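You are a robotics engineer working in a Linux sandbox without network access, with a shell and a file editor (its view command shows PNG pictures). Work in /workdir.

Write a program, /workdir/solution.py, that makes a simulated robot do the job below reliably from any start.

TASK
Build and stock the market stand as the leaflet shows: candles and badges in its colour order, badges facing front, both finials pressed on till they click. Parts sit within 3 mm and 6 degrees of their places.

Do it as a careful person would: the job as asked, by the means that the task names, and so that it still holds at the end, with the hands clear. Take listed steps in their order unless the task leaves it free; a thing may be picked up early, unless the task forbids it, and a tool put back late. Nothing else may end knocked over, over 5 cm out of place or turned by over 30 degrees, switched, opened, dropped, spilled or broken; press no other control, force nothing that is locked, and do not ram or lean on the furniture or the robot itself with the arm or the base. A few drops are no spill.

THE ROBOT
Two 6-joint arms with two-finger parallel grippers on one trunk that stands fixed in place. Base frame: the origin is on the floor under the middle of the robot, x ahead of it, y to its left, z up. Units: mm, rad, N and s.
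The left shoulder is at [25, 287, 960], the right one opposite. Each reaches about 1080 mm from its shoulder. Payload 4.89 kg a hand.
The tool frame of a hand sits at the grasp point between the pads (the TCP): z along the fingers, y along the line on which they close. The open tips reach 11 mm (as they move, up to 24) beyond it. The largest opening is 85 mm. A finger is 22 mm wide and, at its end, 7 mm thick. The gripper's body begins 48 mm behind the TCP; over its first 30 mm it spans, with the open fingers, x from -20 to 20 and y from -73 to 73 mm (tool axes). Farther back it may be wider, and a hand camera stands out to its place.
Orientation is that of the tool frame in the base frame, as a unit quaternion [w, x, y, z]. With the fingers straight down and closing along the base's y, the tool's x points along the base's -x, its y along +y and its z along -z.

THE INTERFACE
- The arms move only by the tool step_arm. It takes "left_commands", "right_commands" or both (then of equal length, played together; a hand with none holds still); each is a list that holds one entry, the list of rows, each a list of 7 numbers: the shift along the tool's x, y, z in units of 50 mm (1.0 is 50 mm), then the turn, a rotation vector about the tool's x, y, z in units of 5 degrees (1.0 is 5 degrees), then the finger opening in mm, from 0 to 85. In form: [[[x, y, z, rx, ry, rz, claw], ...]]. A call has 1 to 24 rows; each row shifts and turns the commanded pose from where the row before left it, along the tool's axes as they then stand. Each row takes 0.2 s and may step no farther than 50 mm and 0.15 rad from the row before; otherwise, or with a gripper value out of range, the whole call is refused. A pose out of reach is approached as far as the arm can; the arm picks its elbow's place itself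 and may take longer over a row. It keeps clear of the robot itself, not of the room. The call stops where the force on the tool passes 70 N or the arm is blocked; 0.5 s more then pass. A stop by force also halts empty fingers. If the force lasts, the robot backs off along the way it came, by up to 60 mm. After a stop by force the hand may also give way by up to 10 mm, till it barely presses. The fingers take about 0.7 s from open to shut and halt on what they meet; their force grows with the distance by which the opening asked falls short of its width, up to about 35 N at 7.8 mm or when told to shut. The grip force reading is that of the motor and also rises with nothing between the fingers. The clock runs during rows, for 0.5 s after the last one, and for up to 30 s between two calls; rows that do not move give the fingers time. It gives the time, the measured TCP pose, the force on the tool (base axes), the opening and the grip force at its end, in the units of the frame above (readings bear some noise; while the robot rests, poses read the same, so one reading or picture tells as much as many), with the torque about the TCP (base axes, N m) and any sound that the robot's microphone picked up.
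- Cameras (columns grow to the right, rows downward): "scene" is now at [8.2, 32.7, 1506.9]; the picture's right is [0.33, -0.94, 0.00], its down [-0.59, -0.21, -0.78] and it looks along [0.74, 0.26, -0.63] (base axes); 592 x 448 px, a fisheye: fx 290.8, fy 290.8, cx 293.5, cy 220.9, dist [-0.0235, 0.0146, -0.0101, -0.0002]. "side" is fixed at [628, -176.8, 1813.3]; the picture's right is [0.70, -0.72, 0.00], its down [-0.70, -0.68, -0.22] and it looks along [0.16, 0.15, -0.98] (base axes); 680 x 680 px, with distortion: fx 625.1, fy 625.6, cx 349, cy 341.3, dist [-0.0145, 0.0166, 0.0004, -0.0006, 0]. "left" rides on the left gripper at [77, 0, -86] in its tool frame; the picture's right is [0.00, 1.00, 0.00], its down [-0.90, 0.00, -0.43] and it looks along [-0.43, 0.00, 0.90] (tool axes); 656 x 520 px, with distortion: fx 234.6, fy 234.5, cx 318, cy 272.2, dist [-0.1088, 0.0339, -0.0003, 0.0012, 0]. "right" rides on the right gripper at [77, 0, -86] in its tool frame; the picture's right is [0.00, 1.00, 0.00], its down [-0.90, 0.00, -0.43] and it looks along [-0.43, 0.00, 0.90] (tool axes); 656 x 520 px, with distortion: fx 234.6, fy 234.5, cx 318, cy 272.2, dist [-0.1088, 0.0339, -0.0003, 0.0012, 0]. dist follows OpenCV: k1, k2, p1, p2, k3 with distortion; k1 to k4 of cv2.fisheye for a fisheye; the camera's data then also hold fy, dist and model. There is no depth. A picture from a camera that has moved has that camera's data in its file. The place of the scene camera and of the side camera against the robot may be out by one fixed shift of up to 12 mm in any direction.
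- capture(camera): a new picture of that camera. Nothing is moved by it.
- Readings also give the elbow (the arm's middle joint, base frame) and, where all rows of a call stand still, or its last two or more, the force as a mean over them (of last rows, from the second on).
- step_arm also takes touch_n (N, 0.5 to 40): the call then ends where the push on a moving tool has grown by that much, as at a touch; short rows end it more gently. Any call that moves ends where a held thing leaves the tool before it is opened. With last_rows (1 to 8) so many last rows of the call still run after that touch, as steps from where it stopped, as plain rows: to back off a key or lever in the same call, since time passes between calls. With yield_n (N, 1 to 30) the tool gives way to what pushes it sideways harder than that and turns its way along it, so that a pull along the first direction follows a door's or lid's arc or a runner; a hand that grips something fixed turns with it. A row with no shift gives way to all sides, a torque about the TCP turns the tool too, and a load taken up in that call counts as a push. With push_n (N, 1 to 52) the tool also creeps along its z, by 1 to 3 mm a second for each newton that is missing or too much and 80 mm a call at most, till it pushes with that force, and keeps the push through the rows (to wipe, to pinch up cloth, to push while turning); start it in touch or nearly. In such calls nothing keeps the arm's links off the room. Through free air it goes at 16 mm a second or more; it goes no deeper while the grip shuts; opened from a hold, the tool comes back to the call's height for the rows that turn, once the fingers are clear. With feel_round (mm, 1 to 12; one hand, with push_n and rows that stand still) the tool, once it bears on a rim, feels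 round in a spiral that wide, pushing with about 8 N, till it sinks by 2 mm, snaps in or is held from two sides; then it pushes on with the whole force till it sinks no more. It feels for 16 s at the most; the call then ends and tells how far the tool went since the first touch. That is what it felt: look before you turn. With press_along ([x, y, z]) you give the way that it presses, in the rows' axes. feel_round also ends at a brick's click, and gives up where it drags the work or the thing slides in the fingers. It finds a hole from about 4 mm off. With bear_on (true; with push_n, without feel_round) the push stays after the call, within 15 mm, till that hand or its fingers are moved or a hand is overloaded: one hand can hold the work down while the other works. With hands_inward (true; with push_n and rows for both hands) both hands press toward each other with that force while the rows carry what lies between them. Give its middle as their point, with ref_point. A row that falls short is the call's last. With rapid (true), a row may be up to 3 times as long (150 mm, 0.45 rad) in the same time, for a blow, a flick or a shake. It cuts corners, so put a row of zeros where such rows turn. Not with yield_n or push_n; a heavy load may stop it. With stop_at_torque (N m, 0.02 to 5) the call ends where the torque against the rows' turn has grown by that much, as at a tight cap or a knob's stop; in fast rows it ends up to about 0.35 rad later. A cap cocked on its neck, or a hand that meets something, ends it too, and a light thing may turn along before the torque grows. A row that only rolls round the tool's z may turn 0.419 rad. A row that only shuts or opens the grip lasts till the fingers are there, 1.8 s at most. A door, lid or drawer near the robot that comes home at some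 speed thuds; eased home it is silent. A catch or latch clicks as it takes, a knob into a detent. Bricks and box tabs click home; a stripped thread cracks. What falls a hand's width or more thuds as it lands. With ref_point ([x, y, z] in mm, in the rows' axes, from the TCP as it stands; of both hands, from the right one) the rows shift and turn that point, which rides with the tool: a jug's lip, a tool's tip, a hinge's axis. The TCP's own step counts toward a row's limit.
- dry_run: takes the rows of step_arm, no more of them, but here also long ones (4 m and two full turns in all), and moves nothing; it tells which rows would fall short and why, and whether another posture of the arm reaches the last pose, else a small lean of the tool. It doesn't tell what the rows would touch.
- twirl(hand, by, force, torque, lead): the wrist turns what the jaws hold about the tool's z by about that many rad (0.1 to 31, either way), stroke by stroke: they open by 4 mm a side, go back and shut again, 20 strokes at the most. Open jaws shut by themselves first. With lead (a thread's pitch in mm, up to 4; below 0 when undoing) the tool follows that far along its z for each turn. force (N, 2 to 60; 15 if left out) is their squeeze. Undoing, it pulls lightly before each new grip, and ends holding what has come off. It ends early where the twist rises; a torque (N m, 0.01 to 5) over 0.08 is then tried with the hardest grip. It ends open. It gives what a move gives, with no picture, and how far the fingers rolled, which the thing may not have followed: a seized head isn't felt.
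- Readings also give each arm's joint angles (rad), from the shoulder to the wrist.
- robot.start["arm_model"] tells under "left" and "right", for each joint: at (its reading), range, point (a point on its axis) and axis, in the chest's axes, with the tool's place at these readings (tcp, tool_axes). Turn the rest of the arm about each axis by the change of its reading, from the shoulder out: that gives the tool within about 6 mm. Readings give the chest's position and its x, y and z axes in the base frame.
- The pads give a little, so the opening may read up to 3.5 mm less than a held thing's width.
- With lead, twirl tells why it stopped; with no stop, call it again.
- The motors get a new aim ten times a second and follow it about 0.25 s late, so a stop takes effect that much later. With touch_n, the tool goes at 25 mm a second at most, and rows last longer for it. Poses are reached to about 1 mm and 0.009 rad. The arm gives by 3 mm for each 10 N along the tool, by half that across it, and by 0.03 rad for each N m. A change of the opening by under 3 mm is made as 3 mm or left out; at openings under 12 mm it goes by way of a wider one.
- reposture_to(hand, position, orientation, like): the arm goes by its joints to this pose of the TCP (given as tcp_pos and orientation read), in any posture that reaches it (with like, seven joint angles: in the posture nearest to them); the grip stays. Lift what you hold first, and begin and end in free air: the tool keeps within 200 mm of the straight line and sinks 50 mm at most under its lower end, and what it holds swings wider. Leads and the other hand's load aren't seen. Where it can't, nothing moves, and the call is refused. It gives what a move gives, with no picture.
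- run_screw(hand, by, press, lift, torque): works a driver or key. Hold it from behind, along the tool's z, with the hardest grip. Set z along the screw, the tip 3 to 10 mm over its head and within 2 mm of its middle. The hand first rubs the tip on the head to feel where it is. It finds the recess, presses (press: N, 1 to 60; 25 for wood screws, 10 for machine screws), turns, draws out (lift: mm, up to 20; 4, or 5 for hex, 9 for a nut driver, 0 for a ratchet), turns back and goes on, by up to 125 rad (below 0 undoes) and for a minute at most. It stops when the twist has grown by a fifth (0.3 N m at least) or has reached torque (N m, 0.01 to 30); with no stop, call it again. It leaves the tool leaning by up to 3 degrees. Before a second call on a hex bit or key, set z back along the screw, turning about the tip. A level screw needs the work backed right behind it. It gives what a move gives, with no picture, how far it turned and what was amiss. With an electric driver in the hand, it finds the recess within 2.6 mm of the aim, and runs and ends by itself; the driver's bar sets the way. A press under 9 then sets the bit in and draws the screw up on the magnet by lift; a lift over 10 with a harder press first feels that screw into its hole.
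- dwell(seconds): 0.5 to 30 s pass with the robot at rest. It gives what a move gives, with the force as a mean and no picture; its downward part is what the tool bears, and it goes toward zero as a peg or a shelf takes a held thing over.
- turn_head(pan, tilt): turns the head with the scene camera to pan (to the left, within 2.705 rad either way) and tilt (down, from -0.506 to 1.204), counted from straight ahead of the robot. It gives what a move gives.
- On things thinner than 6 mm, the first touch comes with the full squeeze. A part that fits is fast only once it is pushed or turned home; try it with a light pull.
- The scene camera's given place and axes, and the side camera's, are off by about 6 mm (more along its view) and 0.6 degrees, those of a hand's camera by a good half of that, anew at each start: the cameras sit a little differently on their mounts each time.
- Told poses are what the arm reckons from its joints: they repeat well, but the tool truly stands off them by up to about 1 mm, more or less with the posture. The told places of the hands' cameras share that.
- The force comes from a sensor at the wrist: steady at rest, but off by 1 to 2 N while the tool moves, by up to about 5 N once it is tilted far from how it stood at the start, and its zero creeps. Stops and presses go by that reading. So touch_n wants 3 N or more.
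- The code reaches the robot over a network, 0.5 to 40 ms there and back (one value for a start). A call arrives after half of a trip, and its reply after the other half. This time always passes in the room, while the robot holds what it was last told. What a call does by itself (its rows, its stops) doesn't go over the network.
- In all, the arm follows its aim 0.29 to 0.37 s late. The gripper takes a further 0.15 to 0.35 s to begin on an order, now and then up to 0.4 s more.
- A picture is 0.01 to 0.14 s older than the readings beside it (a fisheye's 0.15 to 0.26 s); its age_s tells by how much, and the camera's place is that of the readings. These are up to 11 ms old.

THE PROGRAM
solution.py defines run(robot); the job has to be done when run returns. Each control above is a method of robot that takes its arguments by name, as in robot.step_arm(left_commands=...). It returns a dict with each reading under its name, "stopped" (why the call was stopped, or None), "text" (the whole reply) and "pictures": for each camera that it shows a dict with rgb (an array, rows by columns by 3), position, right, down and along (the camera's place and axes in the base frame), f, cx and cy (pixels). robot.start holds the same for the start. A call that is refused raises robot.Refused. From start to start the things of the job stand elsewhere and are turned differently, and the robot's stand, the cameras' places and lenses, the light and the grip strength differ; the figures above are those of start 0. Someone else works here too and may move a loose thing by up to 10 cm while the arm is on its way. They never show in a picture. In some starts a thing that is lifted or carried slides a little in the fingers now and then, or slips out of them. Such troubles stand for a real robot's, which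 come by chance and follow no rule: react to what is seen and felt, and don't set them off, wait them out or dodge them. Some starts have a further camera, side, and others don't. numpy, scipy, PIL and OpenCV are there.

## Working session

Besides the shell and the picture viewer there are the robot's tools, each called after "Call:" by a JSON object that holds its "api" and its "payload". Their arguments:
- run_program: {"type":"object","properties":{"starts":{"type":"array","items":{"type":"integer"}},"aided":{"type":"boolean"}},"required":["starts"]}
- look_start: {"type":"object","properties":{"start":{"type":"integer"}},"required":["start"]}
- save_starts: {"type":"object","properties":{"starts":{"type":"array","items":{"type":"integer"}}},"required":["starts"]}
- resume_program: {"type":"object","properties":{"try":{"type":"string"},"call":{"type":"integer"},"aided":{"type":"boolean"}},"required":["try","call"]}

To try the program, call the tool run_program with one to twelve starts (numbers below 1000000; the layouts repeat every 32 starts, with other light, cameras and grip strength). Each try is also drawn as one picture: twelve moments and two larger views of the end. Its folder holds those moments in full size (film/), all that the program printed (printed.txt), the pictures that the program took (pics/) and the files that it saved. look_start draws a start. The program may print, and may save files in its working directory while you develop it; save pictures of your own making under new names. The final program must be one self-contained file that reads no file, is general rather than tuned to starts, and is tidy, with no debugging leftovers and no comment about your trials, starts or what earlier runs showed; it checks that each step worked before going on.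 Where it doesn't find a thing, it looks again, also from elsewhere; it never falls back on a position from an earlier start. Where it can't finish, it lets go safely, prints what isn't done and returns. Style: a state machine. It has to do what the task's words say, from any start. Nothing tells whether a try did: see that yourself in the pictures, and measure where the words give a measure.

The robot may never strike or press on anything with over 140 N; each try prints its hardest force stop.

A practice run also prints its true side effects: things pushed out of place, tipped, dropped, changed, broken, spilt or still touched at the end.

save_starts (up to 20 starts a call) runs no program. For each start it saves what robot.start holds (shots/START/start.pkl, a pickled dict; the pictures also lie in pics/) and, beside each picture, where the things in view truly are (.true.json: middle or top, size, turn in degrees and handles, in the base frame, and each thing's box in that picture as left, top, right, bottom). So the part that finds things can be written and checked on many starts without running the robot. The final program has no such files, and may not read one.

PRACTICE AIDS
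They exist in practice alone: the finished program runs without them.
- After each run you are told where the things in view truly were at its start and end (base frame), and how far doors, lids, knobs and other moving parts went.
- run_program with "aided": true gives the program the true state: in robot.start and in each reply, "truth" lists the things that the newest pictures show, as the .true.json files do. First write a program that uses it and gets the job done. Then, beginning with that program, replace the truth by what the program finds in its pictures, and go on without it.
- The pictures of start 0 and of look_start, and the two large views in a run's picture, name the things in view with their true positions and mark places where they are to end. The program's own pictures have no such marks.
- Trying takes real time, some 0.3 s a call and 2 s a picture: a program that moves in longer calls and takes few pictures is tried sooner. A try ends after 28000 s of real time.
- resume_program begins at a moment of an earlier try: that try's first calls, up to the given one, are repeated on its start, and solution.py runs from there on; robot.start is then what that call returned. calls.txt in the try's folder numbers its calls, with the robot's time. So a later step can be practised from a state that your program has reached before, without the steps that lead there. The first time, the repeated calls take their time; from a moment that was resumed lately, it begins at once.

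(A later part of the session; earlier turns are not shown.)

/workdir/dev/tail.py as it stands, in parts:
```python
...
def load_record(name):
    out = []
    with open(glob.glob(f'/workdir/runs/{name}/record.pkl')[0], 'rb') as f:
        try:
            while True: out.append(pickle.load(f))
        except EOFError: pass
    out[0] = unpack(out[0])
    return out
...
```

```bash
cd /workdir; cut -c1-330 runs/008_start17/log.txt | grep -v "state"
```

```text
. [1 2s p0] > left joints allow a turn about the tool's z of: [3.142, -2.793]
. [2 4s p0] > left joints allow a turn about the tool's z of: [2.618, -3.491]
. [3 6s p0] > right joints allow a turn about the tool's z of: [2.967, -2.967]
. [4 8s p0] > right joints allow a turn about the tool's z of: [2.967, -2.967]
. [5 10s p1] > right joints allow a turn about the tool's z of: [2.967, -2.967]
. [6 10s p1] > right joints allow a turn about the tool's z of: [2.967, -2.967]
. [7 12s p2] > right joints allow a turn about the tool's z of: [2.793, -3.316]
. [8 13s p2] > right joints allow a turn about the tool's z of: [2.793, -3.316]
. [9 14s p3] > right joints allow a turn about the tool's z of: [2.793, -3.316]
. [10 15s p3] > right joints allow a turn about the tool's z of: [2.618, -3.316]
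. [11 17s p4] > right joints allow a turn about the tool's z of: [2.618, -3.316]
[11 17s p5] find base 0.8 [776.2  -5.9 738. ] -11.5 0.0 0.94
[11 17s p5] find tray 0.74 [ 835.7 -310.2  738.8] -91.2 0.0 0.76
[11 17s p5] find leaflet 1.0 [1127.9  -67.4  739.6] -83.2 0.2 0.99
. [12 21s p5] > right joints allow a turn about the tool's z of: [1.396, -4.538]
. [13 22s p5] > right joints allow a turn about the tool's z of: [1.396, -4.538]
. [14 26s p6] > right joints allow a turn about the tool's z of: [4.014, -2.094]
[14 26s p7] badge ['purple', 'blue', 'green', 'orange'] 0.28
[14 26s p7] candle ['purple', 'red', 'yellow', 'green'] 0.35
[14 26s p7] finial 1.0 [-30.8  29.2  17.2]
[14 26s p7] finial 1.0 [-90.8  27.6  17.2]
. [15 28s p7] > right joints allow a turn about the tool's z of: [4.014, -2.094]
. [16 32s p7] > right joints allow a turn about the tool's z of: [3.491, -2.618]
. [17 33s p7] > right joints allow a turn about the tool's z of: [3.491, -2.618]
. [18 35s p7] > left joints allow a turn about the tool's z of: [2.967, -2.967]
. [19 36s p7] > left joints allow a turn about the tool's z of: [2.967, -2.967]
. [20 38s p8] > left joints allow a turn about the tool's z of: [2.967, -2.967]
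. [21 38s p8] > left joints allow a turn about the tool's z of: [2.967, -2.967]
. [22 41s p9] > left joints allow a turn about the tool's z of: [3.491, -2.618]
. [23 42s p9] > left joints allow a turn about the tool's z of: [3.316, -2.618]
. [24 44s p10] > left joints allow a turn about the tool's z of: [1.92, -4.014]
. [25 48s p11] > left joints allow a turn about the tool's z of: [4.538, -1.396]
[25 48s p12] base [772.3  -6.9 738.3] -11.74 [0.87, 0.89, 1.0, 1.0, 1.0, 0.99, 0.99, 0.87, 0.97, 1.0, 0.99, 0.97]
[25 48s p12] find candle shelf 0.72 [811.  337.7 754.4] -24.1 0.1 0.92
[25 48s p12] find badge shelf 0.8 [774.3 255.4 754.8] -24.1 0.2 0.89
[25 48s p12] find sign 0.74 [743.9 187.1 753.8] -24.1 0.3 1.0
[25 48s p12] leads 0.33 0.41
[25 48s p12] == brown side right [-0. 24.  0.] 0.6
. [26 56s p12] > left joints allow a turn about the tool's z of: [4.538, -1.396]
. [27 59s p12] > left joints allow a turn about the tool's z of: [2.618, -3.491]
. [28 60s p12] > left joints allow a turn about the tool's z of: [2.618, -3.491]
. [29 63s p12] > right joints allow a turn about the tool's z of: [2.967, -2.967]
. [30 64s p12] > right joints allow a turn about the tool's z of: [2.967, -2.967]
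[30 64s p13] spot [ 0.5  0.2 -0.4] (141, 144) 1.0 skew [ 0.2 -0.1  0.4]
. [31 69s p13] > right joints allow a turn about the tool's z of: [2.967, -2.967]
[31 69s p14] spot [0.7 0.3 0.3] (87, 94) 0.98 skew [ 0.1 -0.1  0.2]
. [32 70s p14] > right joints allow a turn about the tool's z of: [2.967, -2.967]
. [33 71s p14] > right joints allow a turn about the tool's z of: [2.967, -2.967]
[33 71s p14] at grip [0.1 0.2 0.1] None [ 1.   0.8 -0.4]
. [34 72s p14] > right joints allow a turn about the tool's z of: [2.967, -2.967]
[34 72s p14] grasp 8.8 [0.9 0.6 0.1] [-0.3 -0.4  0.2]
. [35 74s p14] > right joints allow a turn about the tool's z of: [2.967, -2.967]
. [36 75s p14] > right joints allow a turn about the tool's z of: [2.967, -2.967]
. [37 79s p14] > right joints allow a turn about the tool's z of: [4.014, -1.92]
. [38 80s p14] > right joints allow a turn about the tool's z of: [4.014, -1.92]
[38 80s p15] align part [ 0.2 -0.1  0.3 -0.  -0.3  0. ] (65, 68) base [-0.2  0.1 -0.1  0.  -0.  -0.1] (229, 237) skew [-0.1 -0.  -0.3]
. [39 81s p15] > right joints allow a turn about the tool's z of: [4.014, -2.094]
. [39 81s p15] steer [-0.3 -0.7 15.3  0.1 -0.1  0.3]
. [40 82s p15] > right joints allow a turn about the tool's z of: [4.014, -2.094]
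. [40 82s p15] steer [ 0.1  0.7 14.   0.1 -0.  -0.3]
. [41 83s p15] > right joints allow a turn about the tool's z of: [4.014, -2.094]
. [41 83s p15] steer [ 0.5 -0.3 14.8 -0.2  0.2 -0.2]
. [42 85s p15] > right joints allow a turn about the tool's z of: [4.014, -2.094] | stopped in row 6 (right hand): the force on the tool changed by as much as was asked; the commanded pose now lies on the row's line, as far along as the tool got
[42 85s p15] down [ 0.7 -0.7  8.9 -0.2  0.4 -0.2] stopped in row 6 (right hand): the force on the tool changed by as much as was asked; the commanded pose now lies on the row's line, as far along as the tool got [0.1 1.3 1.4]
. [43 102s p15] > right joints allow a turn about the tool's z of: [4.014, -2.094] | the right tool went since the first touch: [0.8, -0.3, -3.6]
[43 102s p15] felt [ 1.7 -0.5 -1.4  0.7 -1.7 -2.4] None [-0.9 -0.9  8.1] right joints allow a turn about the tool's z of: [4.014, -2.094] | the right tool went since the first touch: [0.8, -0.3, -3.6]
. [44 104s p15] > right joints allow a turn about the tool's z of: [4.014, -2.094]
. [45 106s p15] > right joints allow a turn about the tool's z of: [4.014, -2.094]
[45 106s p16] verify [-0.2 -0.1 -0.1  0.4  0.7 -1.1] (131, 136) 1.0
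[45 106s p16] == brown side right [-0. 24.  0.] 0.8
. [46 107s p16] > right joints allow a turn about the tool's z of: [4.014, -2.094]
. [47 110s p16] > right joints allow a turn about the tool's z of: [3.142, -2.793]
[47 110s p17] spot [ 0.3 -0.4 -0.5] (138, 140) 1.0 skew [-0. -0.  0.]
. [48 115s p17] > right joints allow a turn about the tool's z of: [3.142, -2.793]
[48 115s p18] spot [0.8 0.2 0.2] (92, 93) 0.96 skew [ 0.1 -0.1  0.3]
. [49 116s p18] > right joints allow a turn about the tool's z of: [3.142, -2.793]
. [50 117s p18] > right joints allow a turn about the tool's z of: [3.142, -2.793]
[50 117s p18] at grip [-0.4  0.1 -0.5] None [ 0.6  0.8 -0.5]
. [51 118s p18] > right joints allow a turn about the tool's z of: [3.142, -2.793]
[51 118s p18] grasp 8.8 [ 1.   1.  -0.6] [-0.  -0.1 -0.7]
. [52 120s p18] > right joints allow a turn about the tool's z of: [3.142, -2.793]
. [53 121s p18] > right joints allow a turn about the tool's z of: [3.142, -2.793]
. [54 124s p18] > right joints allow a turn about the tool's z of: [4.189, -1.92]
. [55 125s p18] > right joints allow a turn about the tool's z of: [4.189, -1.92]
[55 125s p19] align part [ 0.2  0.   0.5  0.   0.1 -0. ] (68, 68) base [ 0.2  0.1  0.  -0.   0.   0.2] (125, 245) skew [-0.1 -0.1 -0.1]
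. [56 126s p19] > right joints allow a turn about the tool's z of: [4.189, -1.92]
. [56 126s p19] steer [-0.3  0.6 14.5  0.2 -0.  -0.1]
. [57 127s p19] > right joints allow a turn about the tool's z of: [4.189, -1.92]
. [57 127s p19] steer [ 0.6 -0.2 14.2  0.2 -0.  -0.1]
. [58 128s p19] > right joints allow a turn about the tool's z of: [4.189, -1.92]
. [58 128s p19] steer [-0.2  0.  15.2 -0.5  0.1 -0.1]
. [59 129s p19] > right joints allow a turn about the tool's z of: [4.189, -1.92] | stopped in row 4 (right hand): the force on the tool changed by as much as was asked; the commanded pose now lies on the row's line, as far along as the tool got
[59 129s p19] down [-0.2 -0.1 14.3 -0.5  0.1 -0.1] stopped in row 4 (right hand): the force on the tool changed by as much as was asked; the commanded pose now lies on the row's line, as far along as the tool got [0.2 0.4 0.7]
. [60 139s p19] > right joints allow a turn about the tool's z of: [4.189, -1.92] | the right tool went since the first touch: [0.3, -5.2, -13.5] | stopped in row 3 (right hand): it sank and bears again, or is held from two sides; the commanded pose is now the measured one
[60 139s p19] felt [-5.3 -1.   0.6 -0.1 -0.1 -1.2] stopped in row 3 (right hand): it sank and bears again, or is held from two sides; the commanded pose is now the measured one [-0.3  1.2  0.9] right joints allow a turn about the tool's z of: [4.189, -1.92] | the right tool went since the first touch: [0.3, -5.2, -13.5] | stoppe
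. [61 140s p19] > right joints allow a turn about the tool's z of: [4.189, -1.92]
. [62 142s p19] > right joints allow a turn about the tool's z of: [4.189, -1.92]
[62 142s p20] verify [-1.1 -0.4 -1.6  0.   0.7 -0.5] (125, 136) 1.0
[62 142s p20] == pink candle shelf left [-0.  8.  0.] 0.0
. [63 144s p20] > right joints allow a turn about the tool's z of: [4.189, -1.92]
. [64 147s p20] > right joints allow a turn about the tool's z of: [3.491, -2.618]
. [65 148s p20] > right joints allow a turn about the tool's z of: [3.491, -2.618]
. [66 151s p20] > left joints allow a turn about the tool's z of: [2.443, -3.491]
. [67 153s p20] > left joints allow a turn about the tool's z of: [2.443, -3.491]
[67 153s p21] spot [-0.   0.1 -0.1] (314, 314) 0.88 skew [-0. -0. -0.]
. [68 159s p21] > left joints allow a turn about the tool's z of: [2.443, -3.491]
[68 159s p22] spot [ 0.3  0.1 -0.2] (243, 247) 0.88 skew [ 0. -0. -0.]
. [69 160s p22] > left joints allow a turn about the tool's z of: [2.443, -3.491]
. [70 161s p22] > left joints allow a turn about the tool's z of: [2.443, -3.491]
[70 161s p22] at grip [-0.4 -0.7 -0.5] None [ 1.1 -0.9 -0.2]
. [71 163s p22] > left joints allow a turn about the tool's z of: [2.443, -3.491]
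[71 163s p22] grasp 54.0 [ 0.4 -0.1  0.4] [-0.4  0.5 -0.6]
. [72 165s p22] > left joints allow a turn about the tool's z of: [2.443, -3.491]
. [73 166s p22] > left joints allow a turn about the tool's z of: [2.443, -3.491]
. [74 169s p22] > left joints allow a turn about the tool's z of: [3.142, -2.793]
. [75 170s p22] > left joints allow a turn about the tool's z of: [3.142, -2.793]
[75 170s p23] align part [-0.4 -0.1  0.4 -0.1  0.1  0.1] (149, 158) base [ 0.4 -0.2 -0.  -0.   0.  -0.5] (73, 74) skew [ 0.  0. -0.]
. [76 171s p23] > left joints allow a turn about the tool's z of: [3.142, -2.793]
. [76 171s p23] steer [-0.5 -0.5 18.4  0.4  0.4  0.1]
. [77 172s p23] > left joints allow a turn about the tool's z of: [3.142, -2.793]
. [77 172s p23] steer [ 0.4  0.1 18.8 -0.2  0.1  0.1]
. [78 173s p23] > left joints allow a turn about the tool's z of: [3.142, -2.793]
. [78 173s p23] steer [ 0.4  0.2 18.8 -0.1  0.1  0.2]
. [79 175s p23] > left joints allow a turn about the tool's z of: [3.142, -2.793]
. [80 177s p23] > left joints allow a turn about the tool's z of: [3.142, -2.793] | stopped in row 8 (left hand): the force on the tool changed by as much as was asked; the commanded pose now lies on the row's line, as far along as the tool got
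[80 177s p23] down [-0.4 -0.   0.6 -0.  -0.3  0.1] stopped in row 8 (left hand): the force on the tool changed by as much as was asked; the commanded pose now lies on the row's line, as far along as the tool got [ 0.8 -0.4 -1. ]
. [81 178s p23] > left joints allow a turn about the tool's z of: [3.142, -2.793]
. [82 179s p23] > left joints allow a turn about the tool's z of: [3.142, -2.793]
[82 179s p24] verify [-0.8  0.3 -0.1 -0.  -0.1  0. ] (265, 268) 0.89
[82 179s p24] == teal badge shelf left [-0.  8.  0.] 0.0
. [83 180s p24] > left joints allow a turn about the tool's z of: [3.142, -2.793]
. [84 183s p24] > left joints allow a turn about the tool's z of: [2.618, -3.316]
[84 183s p25] spot [-0.   0.1  0.1] (352, 352) 1.0 skew [ 0. -0.  0.]
. [85 189s p25] > left joints allow a turn about the tool's z of: [2.618, -3.316]
[85 189s p26] spot [-0.2  0.4  0. ] (273, 285) 1.0 skew [-0. -0.  0.]
. [86 190s p26] > left joints allow a turn about the tool's z of: [2.618, -3.316]
. [87 191s p26] > left joints allow a turn about the tool's z of: [2.618, -3.316]
[87 191s p26] at grip [-0.3  0.5  0.5] None [0.6 0.4 0.2]
. [88 193s p26] > left joints allow a turn about the tool's z of: [2.618, -3.316]
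[88 193s p26] grasp 54.0 [0.4 0.5 0.7] [-0.4 -0.4  0.4]
. [89 194s p26] > left joints allow a turn about the tool's z of: [2.618, -3.316]
. [90 195s p26] > left joints allow a turn about the tool's z of: [2.618, -3.316]
. [91 198s p26] > left joints allow a turn about the tool's z of: [3.142, -2.793]
. [92 198s p26] > left joints allow a turn about the tool's z of: [3.142, -2.793]
[92 198s p27] align part [ 0.1 -0.1 -0.   0.4  0.  -0.2] (182, 196) base [ 0.1  0.3  0.   0.  -0.  -0.3] (136, 139) skew [ 0.  -0.   0.1]
. [93 199s p27] > left joints allow a turn about the tool's z of: [3.142, -2.793]
. [93 199s p27] steer [-0.2 -0.2 18.8 -0.  -0.  -0.2]
. [94 201s p27] > left joints allow a turn about the tool's z of: [3.142, -2.793]
. [95 204s p27] > left joints allow a turn about the tool's z of: [3.142, -2.793] | stopped in row 8 (left hand): the force on the tool changed by as much as was asked; the commanded pose now lies on the row's line, as far along as the tool got
[95 204s p27] down [-0.3 -0.5  0.4 -0.2 -0.3 -0. ] stopped in row 8 (left hand): the force on the tool changed by as much as was asked; the commanded pose now lies on the row's line, as far along as the tool got [0.3 0.1 0.6]
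. [96 205s p27] > left joints allow a turn about the tool's z of: [3.142, -2.793]
. [97 206s p27] > left joints allow a turn about the tool's z of: [3.142, -2.793]
[97 206s p28] verify [-0.3  0.2  0.3  0.  -0.   0.2] (302, 305) 1.0
[97 206s p28] == blue badge right [-0.  8.  0.] 1.0
. [98 208s p28] > left joints allow a turn about the tool's z of: [3.142, -2.793]
. [99 211s p28] > left joints allow a turn about the tool's z of: [2.618, -3.491]
. [100 214s p28] > right joints allow a turn about the tool's z of: [1.396, -4.712]
. [101 215s p28] > right joints allow a turn about the tool's z of: [1.396, -4.712]
[101 215s p29] spot [-0.2 -0.4  0.1] (17, 72) 0.48 skew [ 0.2 -0.   0.6]
. [102 221s p29] > right joints allow a turn about the tool's z of: [1.396, -4.712]
[102 221s p30] spot [-0.2  0.7  0.2] (52, 64) 0.58 skew [ 0.1 -0.1  0.5]
. [103 222s p30] > right joints allow a turn about the tool's z of: [1.396, -4.712]
. [104 223s p30] > right joints allow a turn about the tool's z of: [1.396, -4.712]
[104 223s p30] at grip [ 0.6 -1.1  0.7] None [ 0.8  1.2 -0.4]
. [105 224s p30] > right joints allow a turn about the tool's z of: [1.396, -4.712]
[105 224s p30] grasp 5.6 [ 1.5 -0.1 -0.9] [0.5 1.  0.8]
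. [106 226s p30] > right joints allow a turn about the tool's z of: [1.396, -4.712]
. [107 227s p30] > right joints allow a turn about the tool's z of: [1.396, -4.712]
. [108 230s p30] > right joints allow a turn about the tool's z of: [2.269, -3.665]
. [109 230s p30] > right joints allow a turn about the tool's z of: [2.269, -3.665]
[109 230s p31] align part [ 0.4 -0.5  0.1 -0.2 -0.4  0.1] (56, 66) base [-0.2 -0.9 -0.  -0.  -0.   0.2] (320, 366) skew [-0.1  0.2 -0.1]
. [110 231s p31] > right joints allow a turn about the tool's z of: [2.269, -3.665]
. [110 231s p31] steer [-0.1 -0.3 18.  -0.   0.1 -0.1]
. [111 233s p31] > right joints allow a turn about the tool's z of: [2.269, -3.665]
. [112 235s p31] > right joints allow a turn about the tool's z of: [2.269, -3.665] | stopped in row 4 (right hand): the force on the tool changed by as much as was asked; the commanded pose now lies on the row's line, as far along as the tool got
[112 235s p31] down [ 0.4 -0.1  9.2 -0.   0.1 -0.1] stopped in row 4 (right hand): the force on the tool changed by as much as was asked; the commanded pose now lies on the row's line, as far along as the tool got [0.3 0.3 1.3]
. [113 252s p31] > right joints allow a turn about the tool's z of: [2.269, -3.665] | the right tool went since the first touch: [-2.3, 0.4, -0.1]
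[113 252s p31] felt [-1.6 -0.   8.9  0.  -0.3 -0.4] None [ 1.1 -4.   8.8] right joints allow a turn about the tool's z of: [2.269, -3.665] | the right tool went since the first touch: [-2.3, 0.4, -0.1]
```

```bash
cd /workdir; cut -c1-400 runs/008_start26/log.txt | grep -v "state" | tail -28; grep -v '^\. ' runs/008_start0/log.txt | cut -c1-330 | tail -45
```

```text
. [37 85s p15] > left joints allow a turn about the tool's z of: [3.316, -2.618]
. [38 88s p15] > left joints allow a turn about the tool's z of: [2.618, -3.491]
. [39 89s p15] > left joints allow a turn about the tool's z of: [2.618, -3.491]
. [40 93s p15] > right joints allow a turn about the tool's z of: [2.967, -2.967]
. [41 94s p15] > right joints allow a turn about the tool's z of: [2.967, -2.967]
[41 94s p16] spot [ 0.4 -0.7 -0.5] (145, 149) 1.0 skew [0.  0.  0.1]
. [42 99s p16] > right joints allow a turn about the tool's z of: [2.967, -2.967]
[42 99s p17] spot [ 0.8 -0.  -0.1] (86, 91) 0.98 skew [ 0.1 -0.   0.2]
. [43 100s p17] > right joints allow a turn about the tool's z of: [2.967, -2.967]
. [44 101s p17] > right joints allow a turn about the tool's z of: [2.967, -2.967]
[44 101s p17] at grip [-0.1  0.3  0.6] None [ 0.  -0.4  0.3]
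. [45 102s p17] > right joints allow a turn about the tool's z of: [2.967, -2.967]
[45 102s p17] grasp 8.8 [0.3 0.  0.1] [-0.6 -0.3  0.5]
. [46 104s p17] > right joints allow a turn about the tool's z of: [2.967, -2.967]
. [47 106s p17] > right joints allow a turn about the tool's z of: [2.967, -2.967]
. [48 110s p17] > right joints allow a turn about the tool's z of: [2.443, -3.665]
. [49 111s p17] > right joints allow a turn about the tool's z of: [2.443, -3.665]
[49 111s p18] align part [ 0.4 -0.3 -0.2  0.3 -0.3  0.2] (75, 79) base [ 0.8  0.7 -0.4  0.   0.  -0.1] (213, 238) skew [-0.4 -0.  -1.1]
. [50 112s p18] > right joints allow a turn about the tool's z of: [2.443, -3.665]
. [50 112s p18] steer [-0.7  0.3 14.5  0.1  0.1  0. ]
. [51 113s p18] > right joints allow a turn about the tool's z of: [2.443, -3.665]
. [51 113s p18] steer [ 0.2  0.7 14.6  0.1  0.1  0. ]
. [52 114s p18] > right joints allow a turn about the tool's z of: [2.443, -3.665]
. [52 114s p18] steer [-0.1 -0.9 14.2 -0.4 -0.1 -0.1]
. [53 116s p18] > right joints allow a turn about the tool's z of: [2.443, -3.665] | stopped in row 6 (right hand): the force on the tool changed by as much as was asked; the commanded pose now lies on the row's line, as far along as the tool got
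[53 116s p18] down [-0.1 -0.6 13.1 -0.4 -0.3 -0.1] stopped in row 6 (right hand): the force on the tool changed by as much as was asked; the commanded pose now lies on the row's line, as far along as the tool got [0.3 0.2 0.9]
. [54 119s p18] > right joints allow a turn about the tool's z of: [2.443, -3.665] | the right tool went since the first touch: [1.8, 0.5, -8.0] | stopped in row 3 (right hand): it sank and bears again, or is held from two sides; the commanded pose is now the measured one
[54 119s p18] felt [-1.5  0.7  5.4  0.3  2.4  0.4] stopped in row 3 (right hand): it sank and bears again, or is held from two sides; the commanded pose is now the measured one [0.8 0.8 1.8] right joints allow a turn about the tool's z of: [2.443, -3.665] | the right tool went since the first touch: [1.8, 0.5, -8.0] | stopped in row 3 (right hand): it sank and bears again, or is held from two side
[30 64s p14] grasp 20.0 [-0.7  1.6 -0.1] [ 0.3 -0.2  0.7]
[31 67s p14] slid None [2.5 0.4 0.4] 22.8 [-0.5  0.1  0.5]
[35 72s p15] base [754.9 -17.1 739.5] 86.0 [ -0.1 -15.6  -0.5  -0.   -0.    0.1] (430, 445)
[35 72s p15] == brown side right [-0. 16.  0.] 2.6
[40 84s p16] spot [-0.2  0.2  0.2] (129, 136) 1.0 skew [ 0.  -0.   0.2]
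[41 89s p17] spot [ 1.1  0.  -0.1] (96, 100) 0.97 skew [ 0.1 -0.   0.3]
[43 92s p17] at grip [0.2 1.  0.2] None [ 1.5 -0.8  0.6]
[44 93s p17] grasp 8.8 [ 1.1 -2.1  0.4] [ 0.1 -1.   0.3]
[48 103s p18] align part [-0.7  0.2 -1.4 -0.1 -0.6 -0. ] (65, 74) base [ 0.   0.8 -0.3  0.   0.  -0.1] (233, 248) skew [-0.1 -0.1 -0.8]
[53 109s p18] down [ 0.4 -0.2  5.7 -0.1 -0.4  0. ] stopped in row 5 (right hand): the force on the tool changed by as much as was asked; the commanded pose now lies on the row's line, as far along as the tool got [-0.9 -0.6  1.7]
[54 126s p18] felt [ 0.9 -1.7  3.8  0.   0.5  3.6] None [ 5.3 -0.4  5.6] right joints allow a turn about the tool's z of: [5.934, 0.0] | the right tool went since the first touch: [-1.5, 0.8, -1.9]
[56 129s p19] verify [ 0.5  0.1 -0.6  0.1 -0.8  0.3] (132, 132) 1.0
[56 129s p19] == brown side right [-0.  8.  0.] 2.1
[58 136s p20] spot [-0.1 -0.3  0.1] (118, 122) 1.0 skew [ 0.  -0.   0.4]
[59 141s p21] spot [ 0.8  0.2 -0.3] (99, 103) 0.91 skew [ 0.1 -0.1  0.1]
[61 143s p21] at grip [-0.2 -1.   0.1] None [ 1.2 -0.9  0.8]
[62 144s p21] grasp 8.8 [ 1.2 -0.5  0.2] [-0.3  0.7  0.1]
[66 154s p22] align part [ 0.2  0.1 -1.1 -0.  -0.7 -0.1] (71, 78) base [-0.1  0.9 -0.1  0.   0.   0.2] (246, 262) skew [ 0.1 -0.2 -0.2]
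[71 161s p22] down [-0.1 -0.1  2.3  0.  -0.1  0. ] stopped in row 5 (right hand): the force on the tool changed by as much as was asked; the commanded pose now lies on the row's line, as far along as the tool got [-0.2 -0.2  1.5]
[72 178s p22] felt [ 0.8 -0.4 -0.3  0.2 -1.5  0.2] None [ 4.2 -1.2  8.6] right joints allow a turn about the tool's z of: [5.585, -0.349] | the right tool went since the first touch: [0.6, 0.7, -2.1]
[74 182s p23] verify [ 0.5 -0.4  1.  -0.4 -0.6 -0.1] (123, 125) 1.0
[74 182s p23] == pink candle shelf left [-0.  8.  0.] 0.1
[79 193s p24] spot [-0.  -0.5 -0.1] (314, 314) 0.91 skew [-0.  0. -0.]
[80 200s p25] spot [-0.  -0.1 -0.1] (175, 189) 0.96 skew [-0.  0. -0.]
[82 202s p25] at grip [-0.1 -0.4  0.5] None [0.3 0.6 0. ]
[83 204s p25] grasp 54.0 [0.  0.3 0. ] [-0.2  0.3  0.5]
[87 211s p26] align part [-0.2 -0.4  0.8 -0.  -0.6  0. ] (127, 129) base [ 0.2 -0.1  0.   0.   0.  -0.1] (81, 82) skew [-0. -0.  0.]
[91 217s p26] down [ 0.3  0.1 -0.2 -0.1 -0.2  0.2] None [-0.8  1.1  4.2]
[93 220s p27] verify [ 0.2 -0.9  0.3  0.7  0.3  0.1] (260, 271) 0.84
[93 220s p27] == teal badge shelf left [-0.  8.  0.] 0.1
[96 225s p28] spot [-0.3 -0.3  0. ] (352, 352) 1.0 skew [-0.  0.  0.]
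[97 231s p29] spot [0.2 0.1 0.1] (222, 223) 1.0 skew [ 0. -0.  0.]
[99 233s p29] at grip [-0.5  0.1 -0.4] None [-0.2  0.6  0.4]
[100 235s p29] grasp 54.0 [-0.1  0.7  0.2] [-0.4  0.  -0.5]
[104 242s p30] align part [ 0.  -0.5 -3.6 -0.1 -0.3 -0.1] (174, 180) base [ 0.2 -0.3 -0.1 -0.  -0.  -0.2] (133, 145) skew [-0.1 -0.  -0.3]
[108 248s p30] down [ 0.5 -0.7  0.4 -0.3 -0.6  0.3] stopped in row 8 (left hand): the force on the tool changed by as much as was asked; the commanded pose now lies on the row's line, as far along as the tool got [-0.7  0.8  1.2]
[110 250s p31] verify [-0.1 -0.2  0.2  0.6  0.2 -0. ] (300, 305) 1.0
[110 250s p31] == blue badge right [-0.  8.  0.] 1.1
[115 261s p32] spot [ 0.2 -0.2  0.1] (34, 72) 0.64 skew [ 0.1 -0.1  0.4]
[116 266s p33] spot [ 0.3  0.3 -0.1] (52, 67) 0.62 skew [ 0.1 -0.1  0.1]
[118 269s p33] at grip [0.1 0.2 0.8] None [ 0.6 -1.3  0.6]
[119 270s p33] grasp 5.5 [ 1.3 -1.3  1. ] [-0.3 -0.   0.8]
[123 279s p34] align part [ 0.6 -0.1  0.1 -0.  -0.4  0. ] (37, 50) base [-0.3 -0.2 -0.1  0.  -0.   0.3] (329, 356) skew [ 0.1  0.  -0.1]
[126 283s p34] down [0.2 0.  7.9 0.1 0.  0. ] stopped in row 6 (right hand): the force on the tool changed by as much as was asked; the commanded pose now lies on the row's line, as far along as the tool got [ 0.8 -0.4  2.6]
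[127 301s p34] felt [ 1.4 -1.7  7.5  0.3 -0.3 -0.8] None [-4.  -0.1  9.8] right joints allow a turn about the tool's z of: [4.363, -1.745] | the right tool went since the first touch: [1.7, 0.6, -0.1]
```

```bash
cd /workdir; cat > /tmp/j.py <<'E'
exec(open('/workdir/dev/lib.py').read()); exec(open('/workdir/dev/tail.py').read())
np.set_printoptions(precision=3)
R=load_record('008_start17')
n=0
for r in R[1:]:
    if r['call']=='capture': continue
    n+=1
    if n in list(range(38,43))+list(range(55,60))+list(range(75,80)):
        h='right' if 'right_commands' in r['args'] else 'left'
        rows=np.array(r['args'][h+'_commands'][0]).sum(0)
        print(n,h[0],np.degrees(r[h+'_joint angles'])[[0,1,3,4,5,6]],r[h+'_tcp_pos'],rows[:3]*50,rows[3:6]*5)
print(R[5]['right_joint angles'],R[5]['right_orientation'],R[5].keys())
print(R[5]['text'])
E
python /tmp/j.py
```

```text
38 r [ 19.595  38.274  93.278 144.385  69.328 -56.379] [650.1, 22.7, 835.3] [42.458  0.05  95.46 ] [-0.258 -0.08   0.197]
39 r [ 19.595  38.904  93.22  145.016  69.385 -56.322] [651.4, 23.2, 829.6] [ 1.509 -0.841  6.265] [0.362 0.153 0.148]
40 r [ 19.71   38.904  93.507 145.474  69.614 -55.691] [650.2, 23.9, 828.3] [-0.007  0.756  0.847] [0.182 0.076 0.25 ]
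41 r [ 19.882  38.904  93.22  145.302  70.073 -55.577] [651.0, 24.4, 829.1] [-0.137 -0.559 -0.521] [-0.024  0.01  -0.292]
42 r [ 19.882  39.477  93.278 145.99   70.073 -55.577] [651.4, 24.7, 823.2] [2.739 0.015 6.212] [0. 0. 0.]
55 r [ 11.001  63.598  42.399 115.795  68.411 -64.802] [895.6, -30.6, 837.1] [ 48.518   0.676 107.462] [-0.223 -0.127 -0.174]
56 r [ 10.886  63.885  42.972 116.597  67.895 -64.802] [894.4, -30.3, 829.3] [2.402 0.953 7.01 ] [-0.094 -0.284 -0.036]
57 r [ 10.886  64.114  42.628 116.425  67.895 -64.802] [895.4, -29.6, 829.0] [-0.308 -0.381  0.129] [ 0.103  0.022 -0.155]
58 r [ 11.001  63.484  43.717 117.628  68.297 -64.802] [894.2, -30.0, 830.0] [ 0.391  0.447 -0.507] [ 0.103  0.022 -0.155]
59 r [ 11.001  63.598  43.774 117.686  68.297 -64.802] [894.3, -30.1, 829.1] [2.92  0.061 6.583] [0. 0. 0.]
75 l [ 24.293  52.196  60.504 120.722  91.501  11.402] [764.0, -37.4, 842.9] [ 5.027  0.894 46.719] [-0.425  0.216 -0.314]
76 l [ 24.523  52.884  60.275 120.722  91.902  11.001] [763.2, -39.0, 835.8] [ 1.034 -1.168  6.68 ] [-0.032 -0.093  0.645]
77 l [ 24.293  52.712  60.676 121.295  91.501  10.886] [764.1, -38.3, 836.2] [-0.308  0.691 -0.034] [ 0.394 -0.368  0.053]
78 l [ 24.293  52.712  60.676 121.295  91.501  10.886] [764.1, -38.3, 836.2] [ 0.455 -0.198  0.257] [-0.146 -0.075  0.092]
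79 l [ 24.293  53.113  61.02  121.983  91.501  10.886] [763.9, -38.2, 829.2] [ 0.959 -0.002  6.749] [0. 0. 0.]Traceback (most recent call last):
  File "/tmp/j.py", line 12, in <module>
    print(R[5]['right_joint angles'],R[5]['right_orientation'],R[5].keys())
          ~~~~^^^^^^^^^^^^^^^^^^^^^^
KeyError: 'right_joint angles'
```

```bash
cd /workdir; cat dev/x3.py | head -60; head -70 runs/006_start0/printed.txt | cut -c1-200
```

```text
def run(robot):
    x=X(robot); np.set_printoptions(suppress=True,precision=2)
    rng=np.random.default_rng(0); log=[]
    x.move('right',[800,-150,950],tool(20,15))
    cp,cR=x.pose('right')
    def raw(tag,rows,**kw):
        nonlocal cp,cR
        out=[]
        for r in rows:
            r=np.array(r,float); out.append([*(cR.T@r[:3]/50),*(cR.T@r[3:]/5),85.])
            cp=cp+r[:3]; cR=Rot.from_rotvec(np.radians(r[3:])).as_matrix()@cR
        x.last=robot.step_arm(right_commands=[[list(map(float,o)) for o in out]],**kw)
        p,R=x.pose('right'); e=p-cp; a=np.degrees(Rot.from_matrix(R@cR.T).as_rotvec())
        log.append((tag,np.sum(rows,0),e,a,x.last['right_joint angles'],x.last['t']))
        print(tag,np.sum(rows,0),e,a,x.last['t'],x.last['stopped'])
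    for size in (1,2,4,10):
        for i in range(4):
            d=rng.normal(size=3); d*=size/np.linalg.norm(d)
            raw(f'r{size}',[[*d,0,0,0]]); raw(f'r{size}',[[*-d,0,0,0]])
    for st in (0.5,1,2.5):
        for i in range(6): raw(f'z{st}',[[0,0,-st,0,0,0]])
        raw('up',[[0,0,6*st,0,0,0]])
    for i in range(6): raw('touch',[[0,0,-1,0,0,0]]*4,touch_n=8)
    raw('up',[[0,0,24,0,0,0]])
    for d in [.3]*4+[-.3]*4: raw('ty',[[0,d,0,0,0,0]],touch_n=8)
    for d in [.3]*4+[-.3]*4: raw('yield',[[0,d,0,0,0,0]],yield_n=30)
    for i in range(4): raw('yieldz',[[0,0,-1,0,0,0]]*3,yield_n=30)
    for d in [.3]*4+[-.3]*4: raw('back',[[0,d,3,0,0,0],[0,0,-3,0,0,0]])
    for d in [.1]*4+[-.1]*4: raw('rot',[[0,0,0,0,2,d],[0,0,0,0,-2,0]])
    raw('up',[[0,0,40,0,0,0]]*4)
    for d in [.3]*2: raw('push',[[0,d,0,0,0,0]],push_n=3,press_along=list(map(float,cR.T@[0,0,-1])))
    print(x.last['text'])
    pickle.dump(log,open('log.pkl','wb'))
right -> [ 800 -150  950] got [ 799.2 -149.5  949.5] ang 0.23 F [0.9, 0.0, 0.6] None t 2.3 []
r1 [ 0.19 -0.2   0.96  0.    0.    0.  ] [ 0.61 -0.2  -0.06] [ 0.12 -0.11  0.14] 3.1 None
r1 [-0.19  0.2  -0.96  0.    0.    0.  ] [ 0.9 -0.4  1. ] [ 0.12 -0.11  0.14] 3.9 None
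r1 [ 0.16 -0.82  0.55  0.    0.    0.  ] [ 0.34 -0.48  0.35] [ 0.12 -0.11  0.14] 4.8 None
r1 [-0.16  0.82 -0.55  0.    0.    0.  ] [ 0.2 -0.2 -0.1] [ 0.12 -0.11  0.14] 5.6 None
r1 [ 0.74  0.54 -0.4   0.    0.    0.  ] [ 0.16 -0.04  0.4 ] [ 0.12 -0.11  0.14] 6.4 None
r1 [-0.74 -0.54  0.4   0.    0.    0.  ] [ 0.1 -0.1  0.8] [ 0.12 -0.11  0.14] 7.3 None
r1 [-0.9  -0.44  0.03  0.    0.    0.  ] [0.4  0.04 0.57] [ 0.12 -0.11  0.14] 8.1 None
r1 [ 0.9   0.44 -0.03  0.    0.    0.  ] [ 0.1 -0.2  0.5] [ 0.12 -0.11  0.14] 8.9 None
r2 [-1.76 -0.17 -0.94  0.    0.    0.  ] [ 0.46 -0.23  0.74] [ 0.12 -0.11  0.14] 9.7 None
r2 [1.76 0.17 0.94 0.   0.   0.  ] [0.4 0.  0. ] [ 0.12 -0.11  0.14] 10.6 None
r2 [-1.52 -1.13 -0.66  0.    0.    0.  ] [ 0.22 -0.37  0.56] [ 0.12 -0.11  0.14] 11.4 None
r2 [1.52 1.13 0.66 0.   0.   0.  ] [ 0.5 -0.6 -0.1] [ 0.12 -0.11  0.14] 12.2 None
r2 [ 0.73  1.85 -0.23  0.    0.    0.  ] [ 0.37 -0.35 -0.07] [ 0.12 -0.11  0.14] 13.1 None
r2 [-0.73 -1.85  0.23  0.    0.    0.  ] [ 0.8 -0.6 -0.3] [ 0.12 -0.11  0.14] 13.9 None
r2 [ 1.75 -0.85  0.45  0.    0.    0.  ] [ 0.25 -0.35  0.45] [ 0.12 -0.11  0.14] 14.7 None
r2 [-1.75  0.85 -0.45  0.    0.    0.  ] [ 0.6 -0.8  0.7] [ 0.12 -0.11  0.14] 15.5 None
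r4 [ 3.08  0.32 -2.53  0.    0.    0.  ] [0.52 0.18 0.23] [ 0.12 -0.11  0.14] 16.4 None
r4 [-3.08 -0.32  2.53  0.    0.    0.  ] [ 0.7 -0.7 -0.3] [ 0.12 -0.11  0.14] 17.2 None
r4 [-3.5  -1.74  0.84  0.    0.    0.  ] [ 0.2  -0.16  0.06] [ 0.12 -0.11  0.14] 18.0 None
r4 [ 3.5   1.74 -0.84  0.    0.    0.  ] [ 0.7 -0.7 -0.2] [ 0.12 -0.11  0.14] 18.9 None
r4 [-3.87 -0.8  -0.61  0.    0.    0.  ] [ 0.27 -0.1   0.71] [ 0.12 -0.11  0.14] 19.7 None
r4 [3.87 0.8  0.61 0.   0.   0.  ] [ 0.7 -0.7  0. ] [-0.01 -0.    0.11] 20.5 None
r4 [3.17 1.26 2.08 0.   0.   0.  ] [ 0.53 -0.76  0.22] [ 0.12 -0.11  0.14] 21.3 None
r4 [-3.17 -1.26 -2.08  0.    0.    0.  ] [ 0.8 -0.5  0.1] [ 0.12 -0.11  0.14] 22.2 None
r10 [-6.35 -1.26  7.62  0.    0.    0.  ] [ 0.45 -0.14 -0.02] [ 0.12 -0.11  0.14] 23.0 None
r10 [ 6.35  1.26 -7.62  0.    0.    0.  ] [ 0.7 -0.5  0.5] [ 0.12 -0.11  0.14] 23.8 None
r10 [ 6.04 -5.09  6.13  0.    0.    0.  ] [0.56 0.29 0.57] [ 0.12 -0.11  0.14] 24.6 None
r10 [-6.04  5.09 -6.13  0.    0.    0.  ] [ 0.5 -0.6  0.3] [ 0.12 -0.11  0.14] 25.5 None
r10 [8.53 4.95 1.68 0.   0.   0.  ] [ 0.47 -0.35 -0.28] [-0.01 -0.    0.11] 26.3 None
r10 [-8.53 -4.95 -1.68  0.    0.    0.  ] [ 0.6 -0.5  0.3] [ 0.12 -0.11  0.14] 27.1 None
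r10 [-1.27  5.92  7.96  0.    0.    0.  ] [ 0.97 -0.52  0.54] [ 0.12 -0.11  0.14] 28.0 None
r10 [ 1.27 -5.92 -7.96  0.    0.    0.  ] [ 0.3 -0.3  0.1] [ 0.12 -0.11  0.14] 28.8 None
z0.5 [ 0.   0.  -0.5  0.   0.   0. ] [ 0.3 -0.2  0.7] [ 0.12 -0.11  0.14] 29.6 None
z0.5 [ 0.   0.  -0.5  0.   0.   0. ] [ 0.4 -0.5  0.2] [ 0.12 -0.11  0.14] 30.4 None
z0.5 [ 0.   0.  -0.5  0.   0.   0. ] [ 0.4 -0.5  0.6] [ 0.12 -0.11  0.14] 31.3 None
z0.5 [ 0.   0.  -0.5  0.   0.   0. ] [ 0.4 -0.5  0.2] [ 0.12 -0.11  0.14] 32.1 None
z0.5 [ 0.   0.  -0.5  0.   0.   0. ] [ 0.4 -0.5  0.6] [ 0.12 -0.11  0.14] 32.9 None
z0.5 [ 0.   0.  -0.5  0.   0.   0. ] [ 0.4 -0.3  0.1] [ 0.12 -0.11  0.14] 33.8 None
up [0. 0. 3. 0. 0. 0.] [ 0.  -0.2  0.3] [ 0.12 -0.11  0.14] 34.6 None
z1 [ 0  0 -1  0  0  0] [ 0.3 -0.4  0.2] [ 0.12 -0.11  0.14] 35.4 None
z1 [ 0  0 -1  0  0  0] [ 0.2 -0.4  0.2] [ 0.12 -0.11  0.14] 36.2 None
z1 [ 0  0 -1  0  0  0] [ 0.4 -0.4  0. ] [ 0.12 -0.11  0.14] 37.1 None
z1 [ 0  0 -1  0  0  0] [ 0.5 -0.5  0.2] [ 0.12 -0.11  0.14] 37.9 None
z1 [ 0  0 -1  0  0  0] [ 0.3 -0.4  0.2] [ 0.12 -0.11  0.14] 38.7 None
z1 [ 0  0 -1  0  0  0] [ 0.4 -0.4  0.2] [ 0.12 -0.11  0.14] 39.5 None
up [0 0 6 0 0 0] [ 0.2 -0.4 -0.2] [ 0.12 -0.11  0.14] 40.4 None
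z2.5 [ 0.   0.  -2.5  0.   0.   0. ] [ 0.4 -0.2  0.3] [ 0.12 -0.11  0.14] 41.2 None
z2.5 [ 0.   0.  -2.5  0.   0.   0. ] [ 0.4 -0.4 -0.2] [ 0.12 -0.11  0.14] 42.0 None
z2.5 [ 0.   0.  -2.5  0.   0.   0. ] [ 0.2 -0.1  0.2] [ 0.12 -0.11  0.14] 42.9 None
z2.5 [ 0.   0.  -2.5  0.   0.   0. ] [ 0.3 -0.1 -0.4] [ 0.12 -0.11  0.14] 43.7 None
z2.5 [ 0.   0.  -2.5  0.   0.   0. ] [ 0.2 -0.1  0.2] [ 0.12 -0.11  0.14] 44.5 None
z2.5 [ 0.   0.  -2.5  0.   0.   0. ] [ 0.1 -0.4  0.7] [ 0.12 -0.11  0.14] 45.3 None
up [ 0.  0. 15.  0.  0.  0.] [ 0.3 -0.4 -0.3] [ 0.12 -0.11  0.14] 46.2 None
touch [ 0  0 -4  0  0  0] [ 0.4 -0.4  0.1] [ 0.12 -0.11  0.14] 47.6 None
touch [ 0  0 -4  0  0  0] [ 0.3 -0.3 -0.3] [ 0.12 -0.11  0.14] 49.0 None
touch [ 0  0 -4  0  0  0] [ 0.4 -0.1 -0.5] [ 0.12 -0.11  0.14] 50.5 None
touch [ 0  0 -4  0  0  0] [ 0.2 -0.2 -0.3] [ 0.12 -0.11  0.14] 51.9 None
touch [ 0  0 -4  0  0  0] [ 0.4 -0.3 -0.5] [ 0.12 -0.11  0.14] 53.3 None
touch [ 0  0 -4  0  0  0] [ 0.2 -0.5 -1.3] [ 0.12 -0.11  0.14] 54.7 None
up [ 0  0 24  0  0  0] [-0.6 -0.6 -0.7] [ 0.12 -0.11  0.14] 55.6 None
ty [0.  0.3 0.  0.  0.  0. ] [ 0.1 -0.7 -0.7] [ 0.12 -0.11  0.14] 56.4 None
ty [0.  0.3 0.  0.  0.  0. ] [ 0.2 -1.  -0.7] [ 0.12 -0.11  0.14] 57.2 None
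ty [0.  0.3 0.  0.  0.  0. ] [-0.1 -0.3 -0.8] [ 0.12 -0.11  0.14] 58.0 None
ty [0.  0.3 0.  0.  0.  0. ] [-0.1 -0.6 -0.9] [ 0.12 -0.11  0.14] 58.9 None
ty [ 0.  -0.3  0.   0.   0.   0. ] [-0.1 -0.3 -0.9] [ 0.12 -0.11  0.14] 59.7 None
ty [ 0.  -0.3  0.   0.   0.   0. ] [-0.1 -0.  -0.9] [ 0.12 -0.11  0.14] 60.5 None
ty [ 0.  -0.3  0.   0.   0.   0. ] [ 0.3 -0.7 -0.7] [ 0.12 -0.11  0.14] 61.4 None
ty [ 0.  -0.3  0.   0.   0.   0. ] [ 0.2 -0.3 -0.7] [ 0.12 -0.11  0.14] 62.2 None
yield [0.  0.3 0.  0.  0.  0. ] [ 0.2 -0.6 -0.7] [ 0.12 -0.11  0.14] 63.0 None
```

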